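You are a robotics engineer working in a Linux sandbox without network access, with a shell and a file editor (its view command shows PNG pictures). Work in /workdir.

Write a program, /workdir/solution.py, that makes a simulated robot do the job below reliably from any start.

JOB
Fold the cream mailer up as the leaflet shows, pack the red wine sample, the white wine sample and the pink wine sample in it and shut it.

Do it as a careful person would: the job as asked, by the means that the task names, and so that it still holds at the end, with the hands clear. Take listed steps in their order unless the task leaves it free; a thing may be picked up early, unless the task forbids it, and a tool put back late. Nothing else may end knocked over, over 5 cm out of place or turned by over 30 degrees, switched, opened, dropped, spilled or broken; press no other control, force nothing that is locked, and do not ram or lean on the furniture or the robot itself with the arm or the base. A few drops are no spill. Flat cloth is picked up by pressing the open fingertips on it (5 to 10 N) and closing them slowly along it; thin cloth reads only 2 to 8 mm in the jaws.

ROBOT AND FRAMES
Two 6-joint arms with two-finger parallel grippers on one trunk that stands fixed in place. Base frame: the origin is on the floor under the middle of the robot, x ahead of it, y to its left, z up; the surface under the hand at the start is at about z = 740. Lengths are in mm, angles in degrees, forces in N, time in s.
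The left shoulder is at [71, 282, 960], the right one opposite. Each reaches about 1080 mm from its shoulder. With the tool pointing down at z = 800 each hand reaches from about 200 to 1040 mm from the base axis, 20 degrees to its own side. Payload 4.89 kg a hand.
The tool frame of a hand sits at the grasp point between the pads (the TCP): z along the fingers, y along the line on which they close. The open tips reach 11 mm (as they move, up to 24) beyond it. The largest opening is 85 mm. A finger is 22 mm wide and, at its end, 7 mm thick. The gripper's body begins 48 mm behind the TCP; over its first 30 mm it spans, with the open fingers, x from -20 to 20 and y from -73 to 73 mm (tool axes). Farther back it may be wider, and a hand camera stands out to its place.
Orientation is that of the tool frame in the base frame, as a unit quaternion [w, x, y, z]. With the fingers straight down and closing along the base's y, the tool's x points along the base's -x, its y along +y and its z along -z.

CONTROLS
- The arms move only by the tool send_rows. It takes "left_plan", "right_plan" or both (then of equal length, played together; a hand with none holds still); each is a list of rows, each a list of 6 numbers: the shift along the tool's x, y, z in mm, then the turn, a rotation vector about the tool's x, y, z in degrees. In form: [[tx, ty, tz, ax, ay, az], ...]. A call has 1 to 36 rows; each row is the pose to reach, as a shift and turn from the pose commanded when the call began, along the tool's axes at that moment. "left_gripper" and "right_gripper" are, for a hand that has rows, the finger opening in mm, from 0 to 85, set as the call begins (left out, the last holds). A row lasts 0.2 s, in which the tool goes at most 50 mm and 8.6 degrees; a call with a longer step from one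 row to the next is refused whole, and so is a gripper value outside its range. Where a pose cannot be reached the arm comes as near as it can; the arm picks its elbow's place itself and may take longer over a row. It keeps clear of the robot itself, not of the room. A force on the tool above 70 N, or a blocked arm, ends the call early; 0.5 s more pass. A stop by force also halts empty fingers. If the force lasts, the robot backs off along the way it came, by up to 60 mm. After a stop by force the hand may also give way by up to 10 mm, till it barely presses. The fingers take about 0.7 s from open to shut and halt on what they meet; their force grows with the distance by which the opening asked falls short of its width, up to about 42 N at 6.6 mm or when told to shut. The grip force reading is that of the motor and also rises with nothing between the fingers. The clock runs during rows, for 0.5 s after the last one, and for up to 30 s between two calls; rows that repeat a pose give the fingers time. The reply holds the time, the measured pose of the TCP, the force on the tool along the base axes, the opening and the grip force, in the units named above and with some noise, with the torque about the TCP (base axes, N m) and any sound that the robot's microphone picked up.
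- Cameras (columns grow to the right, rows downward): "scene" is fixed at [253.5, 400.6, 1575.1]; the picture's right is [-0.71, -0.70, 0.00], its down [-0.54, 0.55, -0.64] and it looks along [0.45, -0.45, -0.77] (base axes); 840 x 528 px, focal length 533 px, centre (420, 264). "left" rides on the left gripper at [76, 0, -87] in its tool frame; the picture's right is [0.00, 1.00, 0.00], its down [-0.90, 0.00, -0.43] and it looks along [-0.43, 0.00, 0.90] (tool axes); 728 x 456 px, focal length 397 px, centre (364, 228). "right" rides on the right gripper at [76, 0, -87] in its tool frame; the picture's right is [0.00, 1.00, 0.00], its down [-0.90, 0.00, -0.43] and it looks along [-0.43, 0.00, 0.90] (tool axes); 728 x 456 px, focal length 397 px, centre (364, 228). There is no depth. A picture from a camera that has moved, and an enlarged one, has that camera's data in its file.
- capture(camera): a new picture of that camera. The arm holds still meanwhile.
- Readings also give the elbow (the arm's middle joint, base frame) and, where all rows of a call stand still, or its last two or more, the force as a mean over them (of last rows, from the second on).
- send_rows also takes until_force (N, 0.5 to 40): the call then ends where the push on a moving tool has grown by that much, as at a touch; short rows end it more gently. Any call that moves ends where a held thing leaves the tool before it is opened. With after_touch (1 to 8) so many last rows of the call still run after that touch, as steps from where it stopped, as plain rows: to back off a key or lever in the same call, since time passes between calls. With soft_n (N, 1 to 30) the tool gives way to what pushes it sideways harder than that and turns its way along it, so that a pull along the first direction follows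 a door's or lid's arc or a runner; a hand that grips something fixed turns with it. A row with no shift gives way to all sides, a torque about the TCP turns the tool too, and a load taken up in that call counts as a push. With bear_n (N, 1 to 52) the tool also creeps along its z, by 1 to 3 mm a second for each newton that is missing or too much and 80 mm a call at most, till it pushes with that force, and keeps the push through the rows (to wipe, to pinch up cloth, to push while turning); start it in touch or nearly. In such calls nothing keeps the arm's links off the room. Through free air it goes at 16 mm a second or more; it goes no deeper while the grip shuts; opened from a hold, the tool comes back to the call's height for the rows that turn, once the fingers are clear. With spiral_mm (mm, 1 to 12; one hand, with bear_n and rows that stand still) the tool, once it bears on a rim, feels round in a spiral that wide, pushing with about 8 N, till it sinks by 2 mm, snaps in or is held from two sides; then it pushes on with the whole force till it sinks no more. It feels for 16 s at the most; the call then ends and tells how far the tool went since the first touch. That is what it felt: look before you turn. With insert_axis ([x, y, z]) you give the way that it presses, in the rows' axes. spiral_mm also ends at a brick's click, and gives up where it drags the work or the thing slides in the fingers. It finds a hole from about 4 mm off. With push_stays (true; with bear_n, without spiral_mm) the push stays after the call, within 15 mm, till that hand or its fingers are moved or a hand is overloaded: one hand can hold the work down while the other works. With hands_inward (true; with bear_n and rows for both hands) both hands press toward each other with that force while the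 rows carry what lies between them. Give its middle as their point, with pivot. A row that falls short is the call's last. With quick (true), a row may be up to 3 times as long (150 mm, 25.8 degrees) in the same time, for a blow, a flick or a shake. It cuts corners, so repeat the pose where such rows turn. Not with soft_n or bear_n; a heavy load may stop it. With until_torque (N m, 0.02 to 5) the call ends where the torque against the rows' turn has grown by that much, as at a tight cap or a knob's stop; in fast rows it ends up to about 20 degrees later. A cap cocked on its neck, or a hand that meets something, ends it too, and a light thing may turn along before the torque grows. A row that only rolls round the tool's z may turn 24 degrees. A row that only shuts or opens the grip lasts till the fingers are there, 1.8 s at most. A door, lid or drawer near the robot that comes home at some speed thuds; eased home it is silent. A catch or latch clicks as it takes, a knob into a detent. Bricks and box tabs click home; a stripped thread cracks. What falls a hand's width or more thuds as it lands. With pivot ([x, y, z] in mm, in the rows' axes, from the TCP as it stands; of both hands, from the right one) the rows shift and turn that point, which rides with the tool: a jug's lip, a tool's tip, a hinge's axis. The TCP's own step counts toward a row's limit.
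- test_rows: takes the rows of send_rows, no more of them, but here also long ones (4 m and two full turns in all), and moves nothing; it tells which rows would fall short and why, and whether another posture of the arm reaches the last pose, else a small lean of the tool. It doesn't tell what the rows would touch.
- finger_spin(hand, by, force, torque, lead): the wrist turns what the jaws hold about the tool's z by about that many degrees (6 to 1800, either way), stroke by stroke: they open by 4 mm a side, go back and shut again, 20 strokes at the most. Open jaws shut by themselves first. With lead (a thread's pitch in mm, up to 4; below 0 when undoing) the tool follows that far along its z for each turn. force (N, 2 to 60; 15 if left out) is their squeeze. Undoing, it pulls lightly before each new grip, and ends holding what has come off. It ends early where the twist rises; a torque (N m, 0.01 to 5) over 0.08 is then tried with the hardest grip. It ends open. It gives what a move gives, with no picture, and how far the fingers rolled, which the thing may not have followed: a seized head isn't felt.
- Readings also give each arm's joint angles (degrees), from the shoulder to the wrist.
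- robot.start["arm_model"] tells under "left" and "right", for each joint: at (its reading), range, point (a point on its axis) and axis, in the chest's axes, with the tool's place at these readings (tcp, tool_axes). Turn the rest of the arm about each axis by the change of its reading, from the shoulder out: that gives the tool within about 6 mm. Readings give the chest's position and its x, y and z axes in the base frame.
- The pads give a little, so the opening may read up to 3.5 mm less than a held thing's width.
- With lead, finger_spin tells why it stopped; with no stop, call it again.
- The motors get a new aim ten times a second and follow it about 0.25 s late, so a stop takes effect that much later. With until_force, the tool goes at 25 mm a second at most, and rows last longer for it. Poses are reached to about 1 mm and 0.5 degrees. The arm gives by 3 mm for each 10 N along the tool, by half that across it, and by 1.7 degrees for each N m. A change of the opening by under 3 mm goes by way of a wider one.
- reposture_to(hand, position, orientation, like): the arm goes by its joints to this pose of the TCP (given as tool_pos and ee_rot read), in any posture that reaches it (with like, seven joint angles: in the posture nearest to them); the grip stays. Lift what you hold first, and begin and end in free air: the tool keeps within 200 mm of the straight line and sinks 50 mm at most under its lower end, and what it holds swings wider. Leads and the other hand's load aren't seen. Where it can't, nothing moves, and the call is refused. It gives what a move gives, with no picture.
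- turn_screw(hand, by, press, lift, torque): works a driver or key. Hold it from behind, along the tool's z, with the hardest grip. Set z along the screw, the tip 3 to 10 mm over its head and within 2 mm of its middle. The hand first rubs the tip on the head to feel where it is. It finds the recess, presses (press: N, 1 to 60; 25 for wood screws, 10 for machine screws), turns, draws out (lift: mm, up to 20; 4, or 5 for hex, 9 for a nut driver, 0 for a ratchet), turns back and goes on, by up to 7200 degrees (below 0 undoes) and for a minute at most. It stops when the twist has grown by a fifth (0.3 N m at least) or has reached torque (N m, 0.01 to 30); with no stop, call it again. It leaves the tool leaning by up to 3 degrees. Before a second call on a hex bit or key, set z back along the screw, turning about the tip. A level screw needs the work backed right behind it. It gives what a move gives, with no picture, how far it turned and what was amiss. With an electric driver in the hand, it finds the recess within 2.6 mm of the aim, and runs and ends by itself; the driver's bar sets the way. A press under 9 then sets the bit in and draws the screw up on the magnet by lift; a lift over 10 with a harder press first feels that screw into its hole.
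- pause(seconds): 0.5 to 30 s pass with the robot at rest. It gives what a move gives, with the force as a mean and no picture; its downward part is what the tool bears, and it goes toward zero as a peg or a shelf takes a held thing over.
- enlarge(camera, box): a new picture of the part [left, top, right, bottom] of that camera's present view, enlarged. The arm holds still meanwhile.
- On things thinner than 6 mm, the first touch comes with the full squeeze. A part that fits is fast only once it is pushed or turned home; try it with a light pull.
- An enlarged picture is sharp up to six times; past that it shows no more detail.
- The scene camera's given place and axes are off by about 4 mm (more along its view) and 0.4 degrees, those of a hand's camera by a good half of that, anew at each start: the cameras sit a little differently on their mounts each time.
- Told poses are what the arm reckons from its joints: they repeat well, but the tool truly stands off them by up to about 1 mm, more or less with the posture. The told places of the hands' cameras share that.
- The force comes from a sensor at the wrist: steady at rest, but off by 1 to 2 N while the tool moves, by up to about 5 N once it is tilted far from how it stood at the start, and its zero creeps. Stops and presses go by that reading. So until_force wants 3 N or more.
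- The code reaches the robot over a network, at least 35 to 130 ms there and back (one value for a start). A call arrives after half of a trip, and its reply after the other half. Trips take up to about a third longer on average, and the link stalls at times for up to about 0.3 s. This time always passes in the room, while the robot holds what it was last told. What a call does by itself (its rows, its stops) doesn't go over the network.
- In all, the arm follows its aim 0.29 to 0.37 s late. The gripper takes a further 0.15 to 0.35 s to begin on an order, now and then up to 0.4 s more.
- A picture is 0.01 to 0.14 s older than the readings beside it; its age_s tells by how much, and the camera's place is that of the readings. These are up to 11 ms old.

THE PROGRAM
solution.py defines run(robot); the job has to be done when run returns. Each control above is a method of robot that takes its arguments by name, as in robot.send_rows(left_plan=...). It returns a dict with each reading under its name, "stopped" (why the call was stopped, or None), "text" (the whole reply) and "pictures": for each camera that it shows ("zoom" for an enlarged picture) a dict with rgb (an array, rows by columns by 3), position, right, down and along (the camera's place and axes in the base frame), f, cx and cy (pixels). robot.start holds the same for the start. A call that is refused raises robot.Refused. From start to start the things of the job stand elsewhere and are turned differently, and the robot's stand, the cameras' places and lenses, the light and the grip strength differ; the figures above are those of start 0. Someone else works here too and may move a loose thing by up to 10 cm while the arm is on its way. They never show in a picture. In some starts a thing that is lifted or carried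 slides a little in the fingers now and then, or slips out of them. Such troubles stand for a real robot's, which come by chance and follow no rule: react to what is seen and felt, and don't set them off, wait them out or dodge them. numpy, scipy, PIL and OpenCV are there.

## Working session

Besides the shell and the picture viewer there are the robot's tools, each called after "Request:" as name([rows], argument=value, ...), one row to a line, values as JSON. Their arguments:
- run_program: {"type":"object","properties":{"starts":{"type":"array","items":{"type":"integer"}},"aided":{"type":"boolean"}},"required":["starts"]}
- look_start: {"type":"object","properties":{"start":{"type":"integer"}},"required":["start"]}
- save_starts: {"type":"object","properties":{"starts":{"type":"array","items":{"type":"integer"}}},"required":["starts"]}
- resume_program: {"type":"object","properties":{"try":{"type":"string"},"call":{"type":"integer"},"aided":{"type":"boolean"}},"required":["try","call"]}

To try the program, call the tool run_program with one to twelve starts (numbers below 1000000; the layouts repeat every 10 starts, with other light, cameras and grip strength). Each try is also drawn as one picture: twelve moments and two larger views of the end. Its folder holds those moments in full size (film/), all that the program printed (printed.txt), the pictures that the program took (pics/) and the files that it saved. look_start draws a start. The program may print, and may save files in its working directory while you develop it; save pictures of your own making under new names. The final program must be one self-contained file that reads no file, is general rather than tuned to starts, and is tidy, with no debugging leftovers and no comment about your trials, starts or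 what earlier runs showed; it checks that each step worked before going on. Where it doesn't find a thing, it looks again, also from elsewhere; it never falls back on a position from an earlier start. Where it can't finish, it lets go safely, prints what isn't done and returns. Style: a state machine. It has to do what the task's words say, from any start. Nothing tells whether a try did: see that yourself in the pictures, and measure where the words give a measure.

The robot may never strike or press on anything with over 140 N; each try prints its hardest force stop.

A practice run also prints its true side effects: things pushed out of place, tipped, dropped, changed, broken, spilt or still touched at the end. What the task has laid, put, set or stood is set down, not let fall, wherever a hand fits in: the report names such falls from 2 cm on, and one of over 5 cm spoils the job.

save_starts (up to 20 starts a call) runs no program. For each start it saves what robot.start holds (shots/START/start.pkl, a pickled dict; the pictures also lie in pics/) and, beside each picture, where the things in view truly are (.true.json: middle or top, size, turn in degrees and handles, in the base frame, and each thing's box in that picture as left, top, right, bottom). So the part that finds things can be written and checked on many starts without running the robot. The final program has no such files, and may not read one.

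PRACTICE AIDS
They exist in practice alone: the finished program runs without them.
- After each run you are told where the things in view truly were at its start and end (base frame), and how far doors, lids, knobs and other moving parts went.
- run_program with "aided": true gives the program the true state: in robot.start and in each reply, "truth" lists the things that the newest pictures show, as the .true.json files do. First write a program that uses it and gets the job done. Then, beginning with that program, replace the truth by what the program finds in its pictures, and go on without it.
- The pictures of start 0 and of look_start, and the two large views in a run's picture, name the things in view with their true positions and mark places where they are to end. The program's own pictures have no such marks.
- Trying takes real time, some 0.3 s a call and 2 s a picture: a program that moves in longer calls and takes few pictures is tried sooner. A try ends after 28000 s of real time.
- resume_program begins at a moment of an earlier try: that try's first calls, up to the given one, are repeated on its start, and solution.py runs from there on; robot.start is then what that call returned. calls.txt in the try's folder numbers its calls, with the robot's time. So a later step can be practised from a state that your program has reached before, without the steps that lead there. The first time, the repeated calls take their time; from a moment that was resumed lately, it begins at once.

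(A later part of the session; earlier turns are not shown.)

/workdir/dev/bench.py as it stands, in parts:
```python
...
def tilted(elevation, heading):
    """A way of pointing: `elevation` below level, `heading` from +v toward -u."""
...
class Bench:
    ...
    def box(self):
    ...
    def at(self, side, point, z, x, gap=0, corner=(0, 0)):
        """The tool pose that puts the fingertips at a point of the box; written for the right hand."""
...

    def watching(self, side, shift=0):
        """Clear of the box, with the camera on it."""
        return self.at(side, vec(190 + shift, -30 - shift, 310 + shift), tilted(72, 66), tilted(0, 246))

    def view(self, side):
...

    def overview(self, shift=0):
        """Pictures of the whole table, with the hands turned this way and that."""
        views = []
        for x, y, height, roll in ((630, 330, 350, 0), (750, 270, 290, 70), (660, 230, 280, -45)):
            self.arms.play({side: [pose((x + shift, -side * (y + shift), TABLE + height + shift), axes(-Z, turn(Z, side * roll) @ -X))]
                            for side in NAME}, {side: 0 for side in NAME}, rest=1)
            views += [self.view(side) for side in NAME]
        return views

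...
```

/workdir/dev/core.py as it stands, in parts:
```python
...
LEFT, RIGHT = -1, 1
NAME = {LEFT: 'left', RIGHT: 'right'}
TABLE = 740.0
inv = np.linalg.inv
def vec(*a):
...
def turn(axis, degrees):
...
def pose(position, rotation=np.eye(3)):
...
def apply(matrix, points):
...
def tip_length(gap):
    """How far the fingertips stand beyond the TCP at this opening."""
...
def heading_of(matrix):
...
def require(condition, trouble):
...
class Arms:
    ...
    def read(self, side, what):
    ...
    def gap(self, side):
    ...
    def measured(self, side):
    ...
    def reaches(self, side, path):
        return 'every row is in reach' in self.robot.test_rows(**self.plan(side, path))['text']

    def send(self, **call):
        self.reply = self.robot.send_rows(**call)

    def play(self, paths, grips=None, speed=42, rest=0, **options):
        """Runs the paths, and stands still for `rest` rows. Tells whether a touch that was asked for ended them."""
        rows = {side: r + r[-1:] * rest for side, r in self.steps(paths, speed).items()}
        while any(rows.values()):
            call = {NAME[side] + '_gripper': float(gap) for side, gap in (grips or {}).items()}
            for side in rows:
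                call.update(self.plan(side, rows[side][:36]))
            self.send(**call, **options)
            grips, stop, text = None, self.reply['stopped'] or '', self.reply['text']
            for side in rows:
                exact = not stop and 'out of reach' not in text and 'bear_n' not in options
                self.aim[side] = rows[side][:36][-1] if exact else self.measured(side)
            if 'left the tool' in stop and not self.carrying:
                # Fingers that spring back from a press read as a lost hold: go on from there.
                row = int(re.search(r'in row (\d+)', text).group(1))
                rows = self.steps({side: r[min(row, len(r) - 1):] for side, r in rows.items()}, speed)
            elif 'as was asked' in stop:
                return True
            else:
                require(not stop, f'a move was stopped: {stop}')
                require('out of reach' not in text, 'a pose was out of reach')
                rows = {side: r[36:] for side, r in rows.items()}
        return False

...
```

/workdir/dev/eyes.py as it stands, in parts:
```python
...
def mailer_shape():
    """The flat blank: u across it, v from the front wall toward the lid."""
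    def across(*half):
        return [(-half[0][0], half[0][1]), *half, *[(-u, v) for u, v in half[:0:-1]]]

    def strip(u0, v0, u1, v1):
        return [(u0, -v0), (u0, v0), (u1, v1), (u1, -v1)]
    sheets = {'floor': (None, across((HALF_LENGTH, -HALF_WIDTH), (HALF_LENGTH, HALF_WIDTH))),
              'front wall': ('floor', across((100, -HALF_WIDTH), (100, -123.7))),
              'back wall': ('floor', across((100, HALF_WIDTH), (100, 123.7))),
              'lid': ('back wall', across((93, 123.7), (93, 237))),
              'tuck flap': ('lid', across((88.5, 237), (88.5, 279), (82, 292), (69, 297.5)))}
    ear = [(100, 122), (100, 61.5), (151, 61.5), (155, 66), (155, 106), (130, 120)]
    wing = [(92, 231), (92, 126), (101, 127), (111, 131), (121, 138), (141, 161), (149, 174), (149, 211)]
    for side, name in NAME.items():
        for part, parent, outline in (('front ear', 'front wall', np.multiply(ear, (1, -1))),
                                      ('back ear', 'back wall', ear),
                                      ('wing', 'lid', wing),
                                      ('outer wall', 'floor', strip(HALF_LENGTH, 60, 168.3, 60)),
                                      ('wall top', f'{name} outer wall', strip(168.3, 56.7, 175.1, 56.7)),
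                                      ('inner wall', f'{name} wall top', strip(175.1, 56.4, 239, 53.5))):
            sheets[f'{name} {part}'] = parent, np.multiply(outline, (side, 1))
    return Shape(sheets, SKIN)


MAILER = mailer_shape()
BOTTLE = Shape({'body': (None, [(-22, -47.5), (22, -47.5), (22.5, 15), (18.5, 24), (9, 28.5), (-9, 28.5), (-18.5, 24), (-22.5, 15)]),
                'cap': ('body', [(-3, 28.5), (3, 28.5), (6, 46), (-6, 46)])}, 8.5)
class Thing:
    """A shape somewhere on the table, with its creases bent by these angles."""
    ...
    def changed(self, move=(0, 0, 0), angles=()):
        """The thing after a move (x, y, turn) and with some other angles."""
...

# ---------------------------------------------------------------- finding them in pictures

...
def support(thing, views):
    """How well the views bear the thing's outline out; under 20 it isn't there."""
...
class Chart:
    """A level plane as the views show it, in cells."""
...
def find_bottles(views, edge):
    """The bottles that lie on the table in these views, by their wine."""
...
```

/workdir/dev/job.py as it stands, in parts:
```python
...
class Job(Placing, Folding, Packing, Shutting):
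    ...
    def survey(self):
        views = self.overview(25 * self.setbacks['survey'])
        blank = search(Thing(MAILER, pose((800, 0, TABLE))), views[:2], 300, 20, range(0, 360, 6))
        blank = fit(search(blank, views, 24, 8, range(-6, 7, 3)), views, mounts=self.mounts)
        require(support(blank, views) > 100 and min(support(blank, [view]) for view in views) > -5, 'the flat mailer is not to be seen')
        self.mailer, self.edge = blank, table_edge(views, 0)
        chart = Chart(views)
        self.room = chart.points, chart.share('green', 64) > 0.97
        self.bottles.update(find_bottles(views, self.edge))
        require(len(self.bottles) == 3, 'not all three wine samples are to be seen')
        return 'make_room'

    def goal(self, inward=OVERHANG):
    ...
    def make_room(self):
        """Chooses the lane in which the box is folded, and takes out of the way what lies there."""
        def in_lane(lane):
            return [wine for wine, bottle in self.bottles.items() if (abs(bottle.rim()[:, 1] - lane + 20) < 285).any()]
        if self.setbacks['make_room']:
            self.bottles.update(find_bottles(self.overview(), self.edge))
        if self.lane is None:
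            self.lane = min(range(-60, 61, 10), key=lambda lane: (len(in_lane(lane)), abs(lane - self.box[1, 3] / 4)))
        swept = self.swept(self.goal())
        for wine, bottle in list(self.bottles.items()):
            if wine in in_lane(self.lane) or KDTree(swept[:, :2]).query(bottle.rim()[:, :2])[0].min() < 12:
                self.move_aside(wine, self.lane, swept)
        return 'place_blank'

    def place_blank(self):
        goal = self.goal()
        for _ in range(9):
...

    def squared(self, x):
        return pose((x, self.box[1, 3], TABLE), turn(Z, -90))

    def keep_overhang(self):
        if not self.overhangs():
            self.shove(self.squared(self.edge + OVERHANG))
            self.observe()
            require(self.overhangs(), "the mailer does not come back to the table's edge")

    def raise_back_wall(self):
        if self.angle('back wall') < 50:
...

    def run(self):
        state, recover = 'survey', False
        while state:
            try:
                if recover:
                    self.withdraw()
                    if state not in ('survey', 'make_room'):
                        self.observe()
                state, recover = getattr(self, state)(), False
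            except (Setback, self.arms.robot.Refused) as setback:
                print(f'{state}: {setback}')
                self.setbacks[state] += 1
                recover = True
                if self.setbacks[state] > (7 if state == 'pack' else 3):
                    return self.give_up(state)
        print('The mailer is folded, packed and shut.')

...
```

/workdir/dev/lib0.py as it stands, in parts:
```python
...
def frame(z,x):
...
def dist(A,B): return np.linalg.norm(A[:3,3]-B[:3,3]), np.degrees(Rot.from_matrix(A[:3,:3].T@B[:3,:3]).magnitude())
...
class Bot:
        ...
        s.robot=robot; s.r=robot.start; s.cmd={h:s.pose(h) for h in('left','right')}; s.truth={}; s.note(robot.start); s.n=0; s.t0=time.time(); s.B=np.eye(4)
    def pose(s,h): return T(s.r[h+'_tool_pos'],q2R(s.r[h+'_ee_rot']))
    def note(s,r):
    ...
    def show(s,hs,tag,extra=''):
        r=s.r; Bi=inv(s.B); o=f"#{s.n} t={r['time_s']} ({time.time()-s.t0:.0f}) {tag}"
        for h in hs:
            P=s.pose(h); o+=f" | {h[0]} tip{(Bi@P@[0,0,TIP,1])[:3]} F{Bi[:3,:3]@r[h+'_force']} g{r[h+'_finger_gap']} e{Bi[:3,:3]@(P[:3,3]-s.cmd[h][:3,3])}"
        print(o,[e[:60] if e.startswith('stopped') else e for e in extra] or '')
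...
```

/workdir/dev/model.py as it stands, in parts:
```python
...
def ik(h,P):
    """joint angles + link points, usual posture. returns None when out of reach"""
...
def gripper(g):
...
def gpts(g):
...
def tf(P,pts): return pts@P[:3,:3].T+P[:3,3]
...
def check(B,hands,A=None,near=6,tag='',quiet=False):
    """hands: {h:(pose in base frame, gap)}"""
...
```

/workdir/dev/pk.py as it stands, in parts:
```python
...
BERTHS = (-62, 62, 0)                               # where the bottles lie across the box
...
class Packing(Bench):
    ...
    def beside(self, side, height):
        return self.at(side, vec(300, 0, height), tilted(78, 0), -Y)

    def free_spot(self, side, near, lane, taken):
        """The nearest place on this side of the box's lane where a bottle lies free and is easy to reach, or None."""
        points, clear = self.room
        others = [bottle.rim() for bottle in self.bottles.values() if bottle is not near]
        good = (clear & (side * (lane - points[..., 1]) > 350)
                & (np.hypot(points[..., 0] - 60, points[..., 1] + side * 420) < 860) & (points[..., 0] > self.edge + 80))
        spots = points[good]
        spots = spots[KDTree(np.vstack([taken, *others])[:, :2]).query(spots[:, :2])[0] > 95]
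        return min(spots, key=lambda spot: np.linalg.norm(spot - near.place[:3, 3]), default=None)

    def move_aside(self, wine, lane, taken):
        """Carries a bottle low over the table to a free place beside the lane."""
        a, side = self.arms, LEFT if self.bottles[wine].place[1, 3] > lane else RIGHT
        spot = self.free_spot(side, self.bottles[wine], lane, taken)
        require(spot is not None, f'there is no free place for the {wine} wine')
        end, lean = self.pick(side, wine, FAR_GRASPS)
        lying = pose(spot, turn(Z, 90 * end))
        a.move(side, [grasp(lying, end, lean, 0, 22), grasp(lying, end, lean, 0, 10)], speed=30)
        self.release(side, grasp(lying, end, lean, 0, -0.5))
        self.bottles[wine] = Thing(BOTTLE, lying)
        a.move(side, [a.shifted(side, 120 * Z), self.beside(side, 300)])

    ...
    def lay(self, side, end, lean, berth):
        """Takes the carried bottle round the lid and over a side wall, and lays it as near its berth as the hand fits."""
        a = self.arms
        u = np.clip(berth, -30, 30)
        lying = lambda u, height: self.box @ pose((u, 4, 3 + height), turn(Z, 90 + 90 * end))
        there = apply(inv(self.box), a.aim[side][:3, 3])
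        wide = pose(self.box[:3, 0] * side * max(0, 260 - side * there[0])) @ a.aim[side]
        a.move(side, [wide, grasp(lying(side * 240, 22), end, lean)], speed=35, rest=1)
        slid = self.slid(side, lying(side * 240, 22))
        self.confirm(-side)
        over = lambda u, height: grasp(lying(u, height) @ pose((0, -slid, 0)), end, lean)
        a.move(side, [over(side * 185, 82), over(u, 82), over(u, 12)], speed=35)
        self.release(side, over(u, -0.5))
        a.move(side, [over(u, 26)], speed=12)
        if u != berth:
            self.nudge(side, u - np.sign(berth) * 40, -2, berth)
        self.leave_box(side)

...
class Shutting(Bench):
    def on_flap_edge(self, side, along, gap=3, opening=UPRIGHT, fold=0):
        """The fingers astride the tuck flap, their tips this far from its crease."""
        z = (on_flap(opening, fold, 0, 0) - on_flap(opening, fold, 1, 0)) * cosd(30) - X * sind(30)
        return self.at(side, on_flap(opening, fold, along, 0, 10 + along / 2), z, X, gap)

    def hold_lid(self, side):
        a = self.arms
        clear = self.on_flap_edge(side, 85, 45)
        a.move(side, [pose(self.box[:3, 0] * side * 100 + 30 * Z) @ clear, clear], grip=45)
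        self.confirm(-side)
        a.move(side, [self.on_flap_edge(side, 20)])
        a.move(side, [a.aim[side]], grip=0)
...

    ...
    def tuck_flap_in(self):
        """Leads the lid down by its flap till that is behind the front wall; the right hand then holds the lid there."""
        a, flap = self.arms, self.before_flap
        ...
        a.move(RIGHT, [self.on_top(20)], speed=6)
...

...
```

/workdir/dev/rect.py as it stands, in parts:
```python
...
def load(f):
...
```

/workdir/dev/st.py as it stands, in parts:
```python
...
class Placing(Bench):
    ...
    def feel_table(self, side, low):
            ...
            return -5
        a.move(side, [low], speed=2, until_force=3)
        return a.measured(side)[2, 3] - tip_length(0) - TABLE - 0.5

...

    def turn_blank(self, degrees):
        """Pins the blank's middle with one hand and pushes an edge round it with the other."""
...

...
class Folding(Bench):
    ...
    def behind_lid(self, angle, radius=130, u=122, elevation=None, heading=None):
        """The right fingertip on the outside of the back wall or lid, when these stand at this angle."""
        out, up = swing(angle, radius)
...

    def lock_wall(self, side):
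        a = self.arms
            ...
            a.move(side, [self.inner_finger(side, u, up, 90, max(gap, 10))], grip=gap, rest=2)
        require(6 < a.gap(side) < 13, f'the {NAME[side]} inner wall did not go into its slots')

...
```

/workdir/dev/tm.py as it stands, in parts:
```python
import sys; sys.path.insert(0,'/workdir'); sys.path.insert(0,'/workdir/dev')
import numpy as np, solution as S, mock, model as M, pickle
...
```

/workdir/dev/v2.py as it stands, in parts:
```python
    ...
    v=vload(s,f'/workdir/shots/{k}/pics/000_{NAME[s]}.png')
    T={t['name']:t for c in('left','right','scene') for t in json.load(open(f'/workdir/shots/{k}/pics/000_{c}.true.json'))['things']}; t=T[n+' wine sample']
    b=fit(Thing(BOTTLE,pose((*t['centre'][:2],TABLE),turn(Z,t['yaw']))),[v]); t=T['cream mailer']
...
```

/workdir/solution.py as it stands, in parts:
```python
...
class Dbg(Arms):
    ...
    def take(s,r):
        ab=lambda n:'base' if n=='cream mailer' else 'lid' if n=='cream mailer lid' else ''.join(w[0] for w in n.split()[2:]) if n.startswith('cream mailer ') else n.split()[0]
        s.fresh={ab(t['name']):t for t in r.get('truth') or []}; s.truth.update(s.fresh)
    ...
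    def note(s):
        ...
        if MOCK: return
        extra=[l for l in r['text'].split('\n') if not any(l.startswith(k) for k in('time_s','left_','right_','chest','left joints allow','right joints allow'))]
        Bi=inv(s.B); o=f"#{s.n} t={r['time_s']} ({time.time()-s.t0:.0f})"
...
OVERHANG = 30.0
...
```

```bash
cd /workdir/dev; mv dbg.py mock.py tm.py dr.py r1.py r2.py r3.py old/ ; cat > dbg.py <<'E'


# ================================================================ DEBUG WRAPPER
import time, pickle, base64, zlib, traceback
np.set_printoptions(precision=1, suppress=True, linewidth=250)
RESUME = None
STOP_AT = None
MAX_SETBACKS = 3
def short(n):
    if n in ('cream mailer', 'floor'): return 'base'
    n = n.replace('cream mailer ', '').replace('lid wing', 'wing')
    return 'lid' if n == 'lid' else n.split()[0] if n.endswith('sample') else ''.join(w[0] for w in n.split())
class Spy:
    def __init__(s, robot):
        s.r, s.n, s.start, s.Refused = robot, 0, robot.start, robot.Refused
        s.truth, s.job, s.t0, s.t = {}, None, time.time(), 0
        s.out = open('trace.txt', 'w'); s.take(robot.start)
    def take(s, r):
        s.truth.update({short(t['name']): t for t in r.get('truth') or []})
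        s.t = r.get('time_s', s.t)
    def say(s, *a):
        print(f'#{s.n} t={s.t:.0f}', *a); print(f'#{s.n}', *a, file=s.out, flush=True)
    def __getattr__(s, name):
        f = getattr(s.r, name)
        def call(**k):
            s.n += 1
            r = f(**k); s.take(r)
            if name == 'send_rows':
                Bi = inv(s.job.box) if s.job.mailer else np.eye(4)
                who = [fr.name for fr in traceback.extract_stack() if fr.name not in ('call', 'send', 'play', 'move')][-1]
                o = f"#{s.n} t={s.t:.0f} {who}"
                for h in NAME.values():
                    w, x, y, z = r[h + '_ee_rot']; g = r[h + '_finger_gap']
                    P = pose(r[h + '_tool_pos'], Rotation.from_quat([x, y, z, w]).as_matrix())
                    o += f" | {h[0]}{'*' if h + '_plan' in k else ''}{apply(Bi @ P, [0, 0, tip_length(min(g, 85))])} F{Bi[:3, :3] @ r[h + '_force']} g{g}"
                extra = [l[:150] for l in r['text'].split('\n') if not l.startswith(('time_s', 'left_', 'right_', 'chest', 'left joints allow', 'right joints allow'))]
                print(o, extra or '', file=s.out, flush=True)
            return r
        return call
class Quit(BaseException): pass
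class Dbg(Job):
    def __init__(s, robot):
        s.spy = Spy(robot); super().__init__(s.spy); s.spy.job = s; s.log = []; s.states = {}; s.shots = []; s.count = 0
    def view(s, side):
        v = super().view(side); v.n = s.spy.n
        s.shots.append(dict(n=v.n, side=side, tool=s.arms.measured(side), gap=s.arms.gap(side), mount=s.mounts[side], truth=dict(s.spy.truth),
                            who=traceback.extract_stack()[-2].name, mailer=s.mailer and (s.mailer.place, s.mailer.angles)))
        return v
    def versus(s, tag):
        T = s.spy.truth; b = T.get('base')
        o = f"{tag} box {s.box[:2, 3]} {heading_of(s.box):.1f}"
        if b: o += f" err {s.box[:2, 3] - b['centre'][:2]} {(heading_of(s.box) - b['yaw'] + 180) % 360 - 180:.1f}"
        A = {short(n): a for n, a in s.mailer.angles.items()}
        for n in sorted(set(A) | {n for n, t in T.items() if abs(t.get('now', 0)) > 3}):
            o += f" {n}={A.get(n, 0):.0f}" + (f"/{T[n]['now']:.0f}" if n in T else '')
        s.spy.say(o)
    def bottles_versus(s):
        for n, b in s.bottles.items():
            t = s.spy.truth.get(n)
            s.spy.say(' ', n, b.place[:2, 3], round(heading_of(b.place)), t and ('err', b.place[:2, 3] - t['centre'][:2], round((heading_of(b.place) - t['yaw'] + 180) % 360 - 180)))
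    def locate(s, views, expected):
        t0 = time.time(); found = super().locate(views, expected)
        s.log.append(dict(views=[v.n for v in views], expected=expected, before=(s.mailer.place, s.mailer.angles), found=(found.place, found.angles), truth=dict(s.spy.truth)))
        s.note = f's{support(found, views)} {time.time() - t0:.1f}s'
        return found
    def observe(s, *a, **k):
        super().observe(*a, **k); s.versus('observe ' + s.note); s.save()
    def save(s):
        pickle.dump(dict(log=s.log, shots=s.shots, states=s.states, edge=s.edge), open('log.pkl', 'wb'))
    def snapshot(s, name):
        thing = lambda t: t and (t.place, t.angles)
        keep = {k: v for k, v in s.__dict__.items() if k not in ('arms', 'spy', 'log', 'states', 'shots', 'views', 'mailer', 'bottles', 'room', 'note')}
        s.states[s.spy.n] = dict(state=name, keep=keep, mailer=thing(s.mailer), bottles={n: thing(b) for n, b in s.bottles.items()},
                                 room=s.room and np.packbits(s.room[1]), aim=dict(s.arms.aim), truth=dict(s.spy.truth))
        s.states[s.spy.n] = pickle.loads(pickle.dumps(s.states[s.spy.n])); s.save()
    def restore(s, n, blob):
        d = pickle.loads(zlib.decompress(base64.b64decode(blob))); s.__dict__.update(d['keep']); s.spy.n = n; s.spy.truth = {**d['truth'], **s.spy.truth}
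        s.mailer = d['mailer'] and Thing(MAILER, *d['mailer']); s.bottles = {n: Thing(BOTTLE, *b) for n, b in d['bottles'].items()}
        P = Chart([]).points; s.room = P, np.unpackbits(d['room'])[:P[..., 0].size].reshape(P.shape[:2]).astype(bool)
        s.arms.aim = d['aim']; s.count = 0; s.views = [s.view(h) for h in NAME]
        return d['state']
def logged(name):
    plain = getattr(Job, name)
    def state(s):
        if name == STOP_AT: raise Quit
        s.spy.say(f'== {name} ({time.time() - s.spy.t0:.0f} s real)'); s.snapshot(name)
        try:
            out = plain(s)
        except (Setback, s.spy.Refused) as e:
            s.spy.say('!! SETBACK', e, [f.name for f in traceback.extract_tb(e.__traceback__)][2:-1]); s.count += 1
            if not getattr(s.spy.r, 'mock', 0): s.spy.capture(camera='scene')
            s.save()
            if s.count > MAX_SETBACKS: raise Quit
            raise
        if name in ('survey', 'make_room'): s.versus(f'{name} edge {s.edge} lane {s.lane}'); s.bottles_versus()
        if name == 'pack': s.spy.say('  truth', [(n, apply(inv(s.box), t['centre']), round(t['yaw'] - heading_of(s.box))) for n, t in s.spy.truth.items() if n in ('red', 'white', 'pink') and n not in s.bottles])
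        return out
    setattr(Dbg, name, state)
for _n in 'survey make_room place_blank raise_back_wall raise_front_wall fold_ears raise_outer_walls roll_inner_walls pack fold_wings shut_lid crease_tuck_flap lock_left_wall lock_right_wall seat_tabs'.split():
    if hasattr(Job, _n): logged(_n)
def run(robot):
    job = Dbg(robot)
    try:
        job.run(job.restore(*RESUME)) if RESUME else job.run()
    except Quit:
        pass
    finally:
        job.save()
E
python3 - <<'E'
import re
s=open('job.py').read()
s=s.replace("""    def run(self):
        state, recover = 'survey', False
""","""    def run(self, state='survey'):
        recover = False
""")
open('job.py','w').write(s)
E
cat > mkd.sh <<'E'
#!/bin/bash
# mkd.sh [python lines appended]
cd /workdir/dev; cat core.py eyes.py bench.py st.py pk.py job.py dbg.py > ../solution.py
for l in "$@"; do echo "$l" >> ../solution.py; done; python3 -m py_compile ../solution.py
E
chmod +x mkd.sh
cat > res.py <<'E'
"""res.py rundir [call]: lists states, or prints the RESUME line"""
import sys,pickle,zlib,base64
S=pickle.load(open(f'/workdir/runs/{sys.argv[1]}/log.pkl','rb'))['states']
if len(sys.argv)<3: print({n:d['state'] for n,d in S.items()})
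else: n=int(sys.argv[2]); print(f"RESUME = ({n}, {base64.b64encode(zlib.compress(pickle.dumps(S[n]))).decode()!r})")
E
cat > mock.py <<'E'
"""kinematic stand-in for the robot with stubbed vision: mock.py layout [v]"""
import sys, os, numpy as np, traceback
sys.path.insert(0,'/workdir'); sys.path.insert(0,'/workdir/dev'); os.chdir('/tmp')
import model as M, solution as S
from scipy.spatial.transform import Rotation as Rot
import json
SH={'front wall':'fw','back wall':'bw','lid':'lid','tuck flap':'tf'}
for n in('left','right'):
    for a,b in(('front ear','fe'),('back ear','be'),('wing','lw'),('outer wall','ow'),('wall top','wt'),('inner wall','iw')): SH[f'{n} {a}']=n[0]+b
class Mock:
    mock=True
    class Refused(Exception): pass
    def __init__(s,verbose=True):
        s.P={'left':M.T([700,330,990],M.frame(-M.Z,-M.X)),'right':M.T([590,-250,1040],M.frame(-M.Z,-M.X))}; s.g={'left':85,'right':85}
        s.t=0; s.n=0; s.verbose=verbose; s.q={h:M.ik(h,P)['q'] for h,P in s.P.items()}; s.start=s.reply(); s.job=None; s.log=[]
    def reply(s):
        r={'stopped':None,'text':'heard: click','time_s':s.t,'pictures':{}}
        for h,P in s.P.items():
            x,y,z,w=Rot.from_matrix(P[:3,:3]).as_quat()
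            r.update({h+'_tool_pos':P[:3,3],h+'_ee_rot':[w,x,y,z],h+'_force':[0,0,6],h+'_finger_gap':s.g[h],h+'_finger_force':0})
        return r
    def pause(s,seconds): s.n+=1; return s.reply()
    def test_rows(s,**k):
        (h,rows),=k.items(); h=h[:-5]; s.n+=1
        K=[M.ik(h,s.P[h]@M.T(r[:3],Rot.from_rotvec(r[3:],degrees=True).as_matrix())) for r in rows]
        return {'text':'every row is in reach' if all(x and x['ok'] for x in K) else 'no'}
    def send_rows(s,**k):
        s.n+=1; P0=dict(s.P); hs=[h for h in P0 if h+'_plan' in k]; N=len(k[hs[0]+'_plan'])
        who=[fr.name for fr in traceback.extract_stack() if fr.name not in ('call','send','play','move','send_rows')][-1]
        for h in hs:
            if h+'_gripper' in k:
                s.g[h]=k[h+'_gripper']
                if s.g[h]==0: s.g[h]={'lock_wall':9.3,'hold_lid':2.8,'pick':46}.get(who,0)
        W=dict(D=0,q5=90,q6=0,dq=0,gg=999,aa=999,tab=999,arm=999,q3=0,bot=999); bad=''; pan=(999,'')
        J=s.job; edge=J.edge or 606
        for i in range(N):
            for h in hs:
                r=k[h+'_plan'][i]; P=P0[h]@M.T(r[:3],Rot.from_rotvec(r[3:],degrees=True).as_matrix())
                d,a=M.dist(s.P[h],P)
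                if d>50 or a>8.6: bad+=' STEP'
                s.P[h]=P; K=M.ik(h,P); q=K['q']
                if not K['ok']: bad+=f' UNREACH{i}'
                W['D']=max(W['D'],K['D']); W['q5']=min(W['q5'],q[4],180-q[4]); W['q6']=max(W['q6'],abs(q[5])); W['q3']=max(W['q3'],q[2]); W['dq']=max(W['dq'],abs(q-s.q[h]).max()); s.q[h]=q
                p=M.tf(P,np.vstack(M.gripper(s.g[h])[2:])); p=p[p[:,0]>edge-3]
                if len(p): W['tab']=min(W['tab'],p[:,2].min()-740)
                W['arm']=min(W['arm'],min([min(a[2],b[2])-r-740 for a,b,r in K['caps'] if max(a[0],b[0])+r>edge]+[999]))
                if who not in('pick','move_aside','release'):
                    G=M.tf(P,M.gpts(s.g[h])[0][::7]); G=G[G[:,2]<800]
                    for b in J.bottles.values():
                        if len(G): W['bot']=min(W['bot'],np.linalg.norm(np.maximum(abs(S.apply(S.inv(b.place),G)-(0,0,8.5))-(23,48,8.5),0),axis=1).min())
            free=who in FREE or (i<N-1 and s.prev in('observe',) )
            if J.mailer and (free or i%3==0 or i==N-1):
                A={SH[n]:a for n,a in (s.future or J.mailer.angles).items()}
                R=M.check(J.box,{h:(s.P[h],s.g[h]) for h in s.P},A if free else None,quiet=True); W['gg']=min(W['gg'],R['gg']); W['aa']=min(W['aa'],R['aa'])
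                if free: pan=min([pan]+[(v,f'{kk[0][0]}-{kk[1]}@{i}') for kk,v in R.items() if isinstance(kk,tuple) and kk[0] in hs and kk[1]!='base'])
        if 'bear_n' in k or 'until_force' in k:
            for h in hs:
                z=M.tf(s.P[h],np.vstack(M.gripper(s.g[h])))[:,2].min()
                if z<760: s.P[h]=M.T([0,0,(743 if 'bear_n' in k else 740)-z])@s.P[h]
        s.t+=N*.2+.6; s.prev=who
        s.log.append(dict(n=s.n,tag=who,B=J.mailer and J.box,A=J.mailer and {SH[n]:a for n,a in J.mailer.angles.items()},H={h:(s.P[h],s.g[h]) for h in s.P}))
        warn=bad or W['D']>805 or W['q5']<15 or W['q6']>168 or W['dq']>20 or W['gg']<15 or W['aa']<15 or W['tab']<-1 or W['arm']<20 or pan[0]<10 or W['bot']<15
        if s.verbose or warn: print(f"  #{s.n} t={s.t:.0f} {who} {'+'.join(hs)} {N}rows",' '.join(f'{a}={b:.0f}' for a,b in W.items() if b!=999),f'{pan[1]}={pan[0]:.0f}' if pan[1] else '','<<<<'+bad if warn else '')
        return s.reply()
    prev=''; future=None
FREE=('observe','leave_box','let_go','overview','lay')
k=int(sys.argv[1])
T={t['name']:t for c in('left','right','scene') for t in json.load(open(f'/workdir/shots/{k}/pics/000_{c}.true.json'))['things']}
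place=lambda t:S.pose((*t['centre'][:2],740),S.turn(S.Z,t['yaw']))
class J(S.Job):
    def view(s,side): return None
    def confirm(s,*a): pass
    def slid(s,*a): return 0
    def survey(s):
        s.overview(); s.mailer=S.Thing(S.MAILER,place(T['cream mailer'])); s.edge=654 if k==5 else 606
        s.bottles={w:S.Thing(S.BOTTLE,place(T[w+' wine sample'])) for w in('red','white','pink')}
        P=S.Chart([]).points; s.room=P,(P[...,0]>s.edge+64)&(P[...,0]<1000)&(P[...,1]>-440)&(P[...,1]<590)
        return 'make_room'
    def observe(s,expected=None,sides=(-1,1)):
        r.future={**s.mailer.angles,**(expected or {})}; super().observe(expected,sides); r.future=None
    def locate(s,views,expected): return s.mailer.changed(angles=expected)
    def contents(s): return np.array([(u,0) for u in S.BERTHS[:3-len(s.bottles)] for _ in range(50)]).reshape(-1,2)
r=Mock(sys.argv[2:3]==['v']); job=r.job=J(r)
S.support=lambda *a:100; S.find_bottles=lambda *a:dict(job.bottles)
for n in 'make_room place_blank move_aside turn_blank shove raise_back_wall pack fold_wings shut_lid'.split():
    def wrap(n=n,f=getattr(J,n)):
        def g(s,*a):
            out=f(s,*a)
            if n in('move_aside','turn_blank','shove'): print(n,a[0] if n!='shove' else '',s.bottles[a[0]].place[:2,3] if n=='move_aside' else '','lane',s.lane)
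            return out
        return g
    setattr(J,n,wrap())
job.run(); print('layout',k,'lane',job.lane,'time',round(r.t),'calls',r.n)
import pickle; pickle.dump(r.log,open(f'/tmp/mock{k}.pkl','wb'))
E
./mkd.sh && time python3 mock.py 3 2>&1 | cut -c1-220 | tail -50
```

```text
  #6 t=12 pick right 9rows D=815 q5=78 q6=50 dq=24 gg=311 aa=323 tab=113 arm=221 q3=75  <<<<
  #7 t=13 pick right 3rows D=810 q5=78 q6=50 dq=7 gg=381 aa=334 tab=41 arm=149 q3=18  <<<<
  #8 t=14 pick right 1rows D=807 q5=78 q6=50 dq=1 gg=401 aa=335 tab=35 arm=143 q3=18  <<<<
  #9 t=15 pick right 1rows D=806 q5=78 q6=50 dq=2 gg=412 aa=336 tab=13 arm=121 q3=19  <<<<
  #10 t=16 pick right 1rows D=806 q5=78 q6=50 dq=1 gg=420 aa=336 tab=1 arm=114 q3=19  <<<<
  #11 t=17 pick right 2rows D=807 q5=78 q6=50 dq=1 gg=408 aa=335 tab=12 arm=125 q3=19  <<<<
move_aside pink [ 916. -372.] lane -20
  #20 t=36 feel_table right 6rows D=714 q5=90 q6=9 dq=0 gg=214 aa=241 tab=-7 arm=111 q3=58 bot=231  <<<<
cells 0 
  #133 t=276 lay left 10rows D=601 q5=85 q6=24 dq=4 gg=186 aa=153 tab=16 arm=130 q3=104 bot=281 l-liw@9=8 <<<<
  #136 t=280 lay left 3rows D=594 q5=85 q6=24 dq=1 gg=213 aa=167 tab=14 arm=127 q3=87 bot=354 l-liw@0=5 <<<<
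cells 50 [-62.   0.]
cells 0 
  #147 t=294 pick left 10rows D=808 q5=75 q6=66 dq=21 gg=403 aa=409 tab=107 arm=215 q3=88  <<<<
  #154 t=305 lay left 12rows D=623 q5=82 q6=29 dq=4 gg=133 aa=103 tab=17 arm=128 q3=107 bot=313 l-riw@11=8 <<<<
  #157 t=309 lay left 3rows D=618 q5=82 q6=29 dq=1 gg=169 aa=112 tab=14 arm=125 q3=82 bot=306 l-riw@0=5 <<<<
cells 50 [62.  0.]
cells 0 
cells 50 [0. 0.]
  #202 t=395 crease_flap left 21rows D=686 q5=60 q6=92 dq=11 gg=93 aa=147 tab=102 arm=9 q3=105  <<<<
The mailer is folded, packed and shut.
layout 3 lane -20 time 423 calls 214
real	0m45.516s
user	0m43.105s
sys	0m2.405s
```

```bash
cd /workdir/dev; export OMP_NUM_THREADS=1 OPENBLAS_NUM_THREADS=1; time (echo 0 1 2 4 5 6 7 8 9 | xargs -n1 -P2 sh -c 'python3 mock.py $0 > /tmp/mock$0.txt 2>&1'); for k in 0 1 2 4 5 6 7 8 9; do grep -v "^cells\|l-.iw@\|r-.iw@\|feel_table\|folded, packed" /tmp/mock$k.txt | grep -v "pick.*D=8[01]" | cut -c1-170 | tail -14; done
```

```text
move_aside white [892. 332.] lane -20
  #32 t=65 back_wall right 14rows D=662 q5=26 q6=61 dq=8 gg=195 aa=237 tab=0 arm=40 q3=88 bot=0  <<<<
  #200 t=394 crease_flap left 21rows D=686 q5=60 q6=92 dq=11 gg=92 aa=146 tab=101 arm=8 q3=105  <<<<
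layout 0 lane -20 time 422 calls 212
move_aside red [776. 312.] lane -40
move_aside white [916. 356.] lane -40
  #212 t=408 crease_flap left 21rows D=693 q5=60 q6=92 dq=11 gg=92 aa=146 tab=101 arm=8 q3=103  <<<<
layout 1 lane -40 time 436 calls 224
move_aside red [732. 548.] lane 50
move_aside pink [ 844. -304.] lane 50
  #29 t=47 turn_blank left+right 13rows D=806 q5=71 q6=67 dq=9 gg=125 aa=158 tab=58 arm=168 q3=100 bot=67 l-llw@11=51 <<<<
  #30 t=48 turn_blank left+right 3rows D=805 q5=71 q6=29 dq=2 gg=125 aa=157 tab=4 arm=115 q3=65 bot=44  <<<<
  #35 t=57 turn_blank left+right 4rows D=816 q5=71 q6=29 dq=10 gg=121 aa=147 tab=14 arm=130 q3=36 bot=110  <<<<
turn_blank -25.0  lane 50
  #52 t=97 back_wall right 14rows D=664 q5=25 q6=73 dq=9 gg=195 aa=267 tab=0 arm=40 q3=87 bot=0  <<<<
layout 2 lane 50 time 452 calls 232
  #6 t=14 pick left 12rows D=784 q5=79 q6=48 dq=33 gg=378 aa=348 tab=113 arm=221 q3=102  <<<<
  #15 t=26 move_aside left 12rows D=815 q5=82 q6=43 dq=29 gg=472 aa=403 tab=42 arm=153 q3=114  <<<<
move_aside red [692. 384.] lane -10
move_aside pink [ 812. -364.] lane -10
turn_blank 40.0  lane -10
  #52 t=99 back_wall right 14rows D=661 q5=26 q6=63 dq=9 gg=195 aa=244 tab=0 arm=40 q3=88 bot=0  <<<<
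  #220 t=425 crease_flap left 21rows D=683 q5=60 q6=92 dq=11 gg=93 aa=147 tab=102 arm=9 q3=106  <<<<
layout 4 lane -10 time 453 calls 232
  #4 t=11 observe left+right 15rows D=1154 q5=73 q6=178 dq=33 gg=21 aa=-73 tab=264 arm=316 q3=83 r-tf@0=256 <<<< UNREACH5 UNREACH6 UNREACH7 UNREACH8 UNREACH9 UNREACH10 UN
  #5 t=16 turn_blank left+right 21rows D=1136 q5=68 q6=175 dq=353 gg=52 aa=-75 tab=65 arm=175 q3=64 l-fw@19=58 <<<< UNREACH0 UNREACH0 UNREACH1 UNREACH1 UNREACH2 UNREACH2 
turn_blank 141.0  lane -10
  #12 t=34 observe left+right 21rows D=948 q5=70 q6=122 dq=16 gg=47 aa=92 tab=145 arm=255 q3=93 r-bw@0=138 <<<< UNREACH14 UNREACH15 UNREACH16 UNREACH17 UNREACH18 UNREACH1
  #13 t=36 turn_blank left+right 10rows D=925 q5=68 q6=114 dq=18 gg=138 aa=160 tab=66 arm=175 q3=92 r-bw@8=59 <<<< UNREACH0 UNREACH1 UNREACH2 UNREACH3 UNREACH4 UNREACH5 U
turn_blank 62.666666666666686  lane -10
  #58 t=142 ears left 7rows D=687 q5=38 q6=26 dq=14 gg=170 aa=224 tab=15 arm=73 q3=91 bot=8  <<<<
  #167 t=322 move_aside left 8rows D=787 q5=78 q6=17 dq=23 gg=533 aa=452 tab=12 arm=97 q3=80  <<<<
move_aside white [916. 344.] lane -10
  #234 t=440 tuck_flap_in left 7rows D=787 q5=70 q6=80 dq=23 gg=92 aa=123 tab=222 arm=294 q3=93  <<<<
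layout 5 lane -10 time 461 calls 242
turn_blank -38.0  lane 20
layout 6 lane 20 time 422 calls 208
move_aside red [916. 364.] lane 10
  #32 t=67 back_wall right 14rows D=660 q5=26 q6=66 dq=9 gg=195 aa=256 tab=0 arm=40 q3=87 bot=0  <<<<
  #66 t=151 ears right 7rows D=639 q5=38 q6=27 dq=12 gg=170 aa=223 tab=15 arm=73 q3=100 bot=14  <<<<
layout 7 lane 10 time 420 calls 212
  #86 t=199 roll_wall left 14rows D=533 q5=37 q6=56 dq=5 gg=242 aa=237 tab=5 arm=82 q3=111 bot=3  <<<<
  #87 t=205 roll_wall left 23rows D=579 q5=35 q6=21 dq=6 gg=53 aa=80 tab=14 arm=91 q3=111 bot=13  <<<<
  #188 t=377 crease_flap left 21rows D=690 q5=60 q6=92 dq=11 gg=93 aa=147 tab=102 arm=9 q3=104  <<<<
layout 8 lane -30 time 405 calls 200
  #5 t=13 pick right 22rows D=1156 q5=79 q6=176 dq=352 gg=144 aa=134 tab=263 arm=307 q3=81  <<<< UNREACH8 UNREACH9 UNREACH10 UNREACH11 UNREACH12 UNREACH13 UNREACH14 UNREA
  #6 t=17 pick right 20rows D=1119 q5=78 q6=110 dq=20 gg=185 aa=158 tab=113 arm=221 q3=89  <<<< UNREACH0 UNREACH1 UNREACH2 UNREACH3 UNREACH4 UNREACH5 UNREACH6 UNREACH7 UN
  #15 t=31 move_aside right 22rows D=1154 q5=77 q6=117 dq=28 gg=199 aa=161 tab=42 arm=153 q3=94  <<<< UNREACH12 UNREACH13 UNREACH14 UNREACH15 UNREACH16 UNREACH17 UNREACH1
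move_aside pink [ 780. -344.] lane 10
  #16 t=34 observe left+right 10rows D=1154 q5=73 q6=177 dq=353 gg=252 aa=-75 tab=266 arm=306 q3=82 l-lid@0=258 <<<< UNREACH0 UNREACH1 UNREACH2 UNREACH3 UNREACH4 UNREACH5
  #17 t=39 turn_blank left+right 21rows D=1119 q5=68 q6=177 dq=353 gg=54 aa=-79 tab=58 arm=175 q3=71 bot=201 r-fw@19=51 <<<< UNREACH0 UNREACH0 UNREACH1 UNREACH1 UNREACH2 
turn_blank -145.0  lane 10
  #24 t=56 observe left+right 21rows D=927 q5=70 q6=121 dq=17 gg=47 aa=92 tab=145 arm=255 q3=98 l-bw@0=138 <<<< UNREACH15 UNREACH16 UNREACH17 UNREACH18 UNREACH19 UNREACH2
  #25 t=60 turn_blank left+right 17rows D=915 q5=67 q6=113 dq=18 gg=125 aa=155 tab=65 arm=180 q3=100 l-llw@15=58 <<<< UNREACH0 UNREACH1 UNREACH2 UNREACH3 UNREACH4 UNREACH
turn_blank -62.70270270270271  lane 10
  #48 t=112 back_wall right 14rows D=660 q5=26 q6=66 dq=9 gg=195 aa=256 tab=0 arm=40 q3=87 bot=0  <<<<
layout 9 lane 10 time 467 calls 228
real	5m46.946s
user	9m55.458s
sys	0m16.515s
```

```bash
cd /workdir/dev; python3 - <<'E'
s=open('bench.py').read()
s=s.replace('''    def watching(self, side, shift=0):
        """Clear of the box, with the camera on it."""
        return self.at(side, vec(190 + shift, -30 - shift, 310 + shift), tilted(72, 66), tilted(0, 246))
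''','''    def squared(self, x):
        return pose((x, self.box[1, 3], TABLE), turn(Z, -90))

    def clear_of(self, side, *where):
        """Like `at`, but as if the mailer lay square and near, however it is turned."""
        return self.squared(min(self.box[0, 3], 770)) @ inv(self.box) @ self.at(side, *where)

    def watching(self, side, shift=0):
        return self.clear_of(side, vec(190 + shift, -30 - shift, 310 + shift), tilted(72, 66), tilted(0, 246))
''')
open('bench.py','w').write(s)
s=open('job.py').read()
s=s.replace('''    def squared(self, x):
        return pose((x, self.box[1, 3], TABLE), turn(Z, -90))

''','')
open('job.py','w').write(s)
s=open('pk.py').read()
s=s.replace("return self.at(side, vec(300, 0, height), tilted(78, 0), -Y)","return self.clear_of(side, vec(300, 0, height), tilted(78, 0), -Y)")
open('pk.py','w').write(s)
s=open('mock.py').read()
s=s.replace("""                if who not in('pick','move_aside','release'):
""","""                if who not in('pick','move_aside','release'):
                    if J.mailer and who not in('turn_blank','pull_blank','feel_table','lay') and J.lane is not None and abs(J.box[0,3]-edge)<90:
                        G=M.tf(S.inv(J.goal())@P,M.gpts(s.g[h])[0][::3]); FOOT.append((who,G[G[:,2]<26]))
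""")
s=s.replace("FREE=(","FOOT=[]\nFREE=(")
s+="pickle.dump(FOOT,open('/tmp/foot.pkl','wb'))\n"
open('mock.py','w').write(s)
E
./mkd.sh; export OMP_NUM_THREADS=1; python3 mock.py 6 | tail -1; python3 - <<'E'
import pickle,numpy as np
F=pickle.load(open('/tmp/foot.pkl','rb'))
D={}
for w,G in F:
    if len(G): D.setdefault(w,[]).append(G)
for w,L in D.items():
    G=np.vstack(L)
    for sd,m in(('R',G[:,0]>200),('L',G[:,0]<-200)):
        if m.any(): print(w,sd,G[m].min(0).round(),G[m].max(0).round())
E
```

```text
layout 6 lane 20 time 421 calls 208
back_wall R [200. 137.   1.] [338. 221.  26.]
ears R [ 200. -143.   15.] [300. 144.  26.]
ears L [-299. -143.   15.] [-200.  144.   26.]
outer_wall R [ 200. -248.  -39.] [288. -38.  26.]
outer_wall L [-288. -248.  -39.] [-200.  -38.   26.]
roll_wall R [227. -19.   5.] [324.  20.  26.]
roll_wall L [-324.  -19.    5.] [-227.   20.   26.]
```

```bash
cd /workdir/dev; python3 - <<'E'
s=open('pk.py').read()
a=s.index("    def free_spot("); b=s.index("        require(spot is not None")
s=s[:a]+'''    def off_lane(self, points, lane):
        """How far these points lie outside the lane, where card and hands come low while the box is folded."""
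        u, v = lane - points[..., 1], points[..., 0] - self.edge - OVERHANG
        return abs(u) - np.where(u > 0, np.interp(v, (260, 400), (343, 200)), np.interp(v, (60, 100, 190, 300), (330, 305, 305, 200)))

    def free_spot(self, wine, lane, taken):
        """The nearest place on the bottle's side of the lane where it lies free and is easy to reach, or None."""
        points, clear = self.room
        middle = self.bottles[wine].place[:3, 3]
        side = LEFT if middle[1] > lane else RIGHT
        spots = points[clear & (self.off_lane(points - 48 * X, lane) > 35) & (side * (lane - points[..., 1]) > 0)
                       & (np.hypot(points[..., 0] - 60, points[..., 1] + side * 420) < 870) & (points[..., 0] > self.edge + 80)]
        for obstacle, room in [(taken, 70)] + [(bottle.rim(), 85) for other, bottle in self.bottles.items() if other != wine]:
            spots = spots[KDTree(obstacle[:, :2]).query(spots[:, :2])[0] > room]
        return min(spots, key=lambda spot: np.linalg.norm(spot - middle), default=None)

    def move_aside(self, wine, lane, taken):
        """Carries a bottle low over the table to a free place beside the lane."""
        a, side = self.arms, LEFT if self.bottles[wine].place[1, 3] > lane else RIGHT
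        spot = self.free_spot(wine, lane, taken)
'''+s[b:]
open('pk.py','w').write(s)
s=open('job.py').read()
a=s.index("        def in_lane(lane)"); b=s.index("        return 'place_blank'")
s=s[:a]+'''        def in_lane(lane):
            return [wine for wine, bottle in self.bottles.items() if self.off_lane(bottle.rim(), lane).min() < 0]

        def cost(lane):
            return sum(1 if self.free_spot(wine, lane, self.mailer.rim()) is not None else 9 for wine in in_lane(lane))
        if self.setbacks['make_room']:
            self.bottles.update(find_bottles(self.overview(), self.edge))
        if self.lane is None:
            self.lane = min(range(-60, 61, 10), key=lambda lane: (cost(lane), abs(lane - self.box[1, 3] / 4)))
        swept = self.swept(self.goal())
        for wine, bottle in list(self.bottles.items()):
            if wine in in_lane(self.lane) or KDTree(swept[:, :2]).query(bottle.rim()[:, :2])[0].min() < 12:
                self.move_aside(wine, self.lane, swept)
'''+s[b:]
open('job.py','w').write(s)
s=open('mock.py').read()
s=s.replace("job.run();","""if sys.argv[2:3]==['s']: J.raise_front_wall=lambda s:None
job.run();""")
open('mock.py','w').write(s)
E
./mkd.sh; export OMP_NUM_THREADS=1 OPENBLAS_NUM_THREADS=1; time (echo 0 1 2 3 4 5 6 7 8 9 | xargs -n1 -P2 sh -c 'python3 mock.py $0 s > /tmp/mock$0.txt 2>&1'); for k in 0 1 2 3 4 5 6 7 8 9; do grep -v "^cells\|l-.iw@\|r-.iw@\|feel_table\|folded, packed" /tmp/mock$k.txt | grep -v "pick.*D=8[01]" | cut -c1-150 | tail -14; done
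```

```text
move_aside red [688. 348.] lane -20
move_aside pink [ 808. -400.] lane -20
layout 0 lane -20 time 99 calls 50
move_aside red [780. 292.] lane -50
layout 1 lane -50 time 81 calls 38
move_aside red [732. 520.] lane 50
move_aside pink [ 844. -332.] lane 50
  #29 t=47 turn_blank left+right 13rows D=806 q5=71 q6=73 dq=9 gg=125 aa=158 tab=58 arm=168 q3=83 bot=67 l-llw@11=51 <<<<
  #30 t=48 turn_blank left+right 3rows D=805 q5=71 q6=29 dq=2 gg=125 aa=157 tab=4 arm=115 q3=65 bot=44  <<<<
  #35 t=57 turn_blank left+right 4rows D=816 q5=71 q6=29 dq=10 gg=121 aa=147 tab=14 arm=130 q3=36 bot=110  <<<<
turn_blank -25.0  lane 50
layout 2 lane 50 time 114 calls 58
move_aside pink [ 924. -360.] lane 20
layout 3 lane 20 time 82 calls 38
move_aside red [704. 388.] lane 20
move_aside pink [ 812. -360.] lane 20
turn_blank 40.0  lane 20
layout 4 lane 20 time 111 calls 58
turn_blank 141.0  lane -10
turn_blank 62.666666666666686  lane -10
layout 5 lane -10 time 100 calls 42
turn_blank -38.0  lane 20
layout 6 lane 20 time 83 calls 34
move_aside pink [ 780. -400.] lane -20
layout 7 lane -20 time 81 calls 38
move_aside red [804. 344.] lane 0
move_aside white [688. 396.] lane 0
layout 8 lane 0 time 96 calls 50
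move_aside pink [ 780. -372.] lane 10
turn_blank -145.0  lane 10
turn_blank -62.70270270270271  lane 10
layout 9 lane 10 time 118 calls 54
real	1m22.591s
user	2m30.407s
sys	0m1.921s
```

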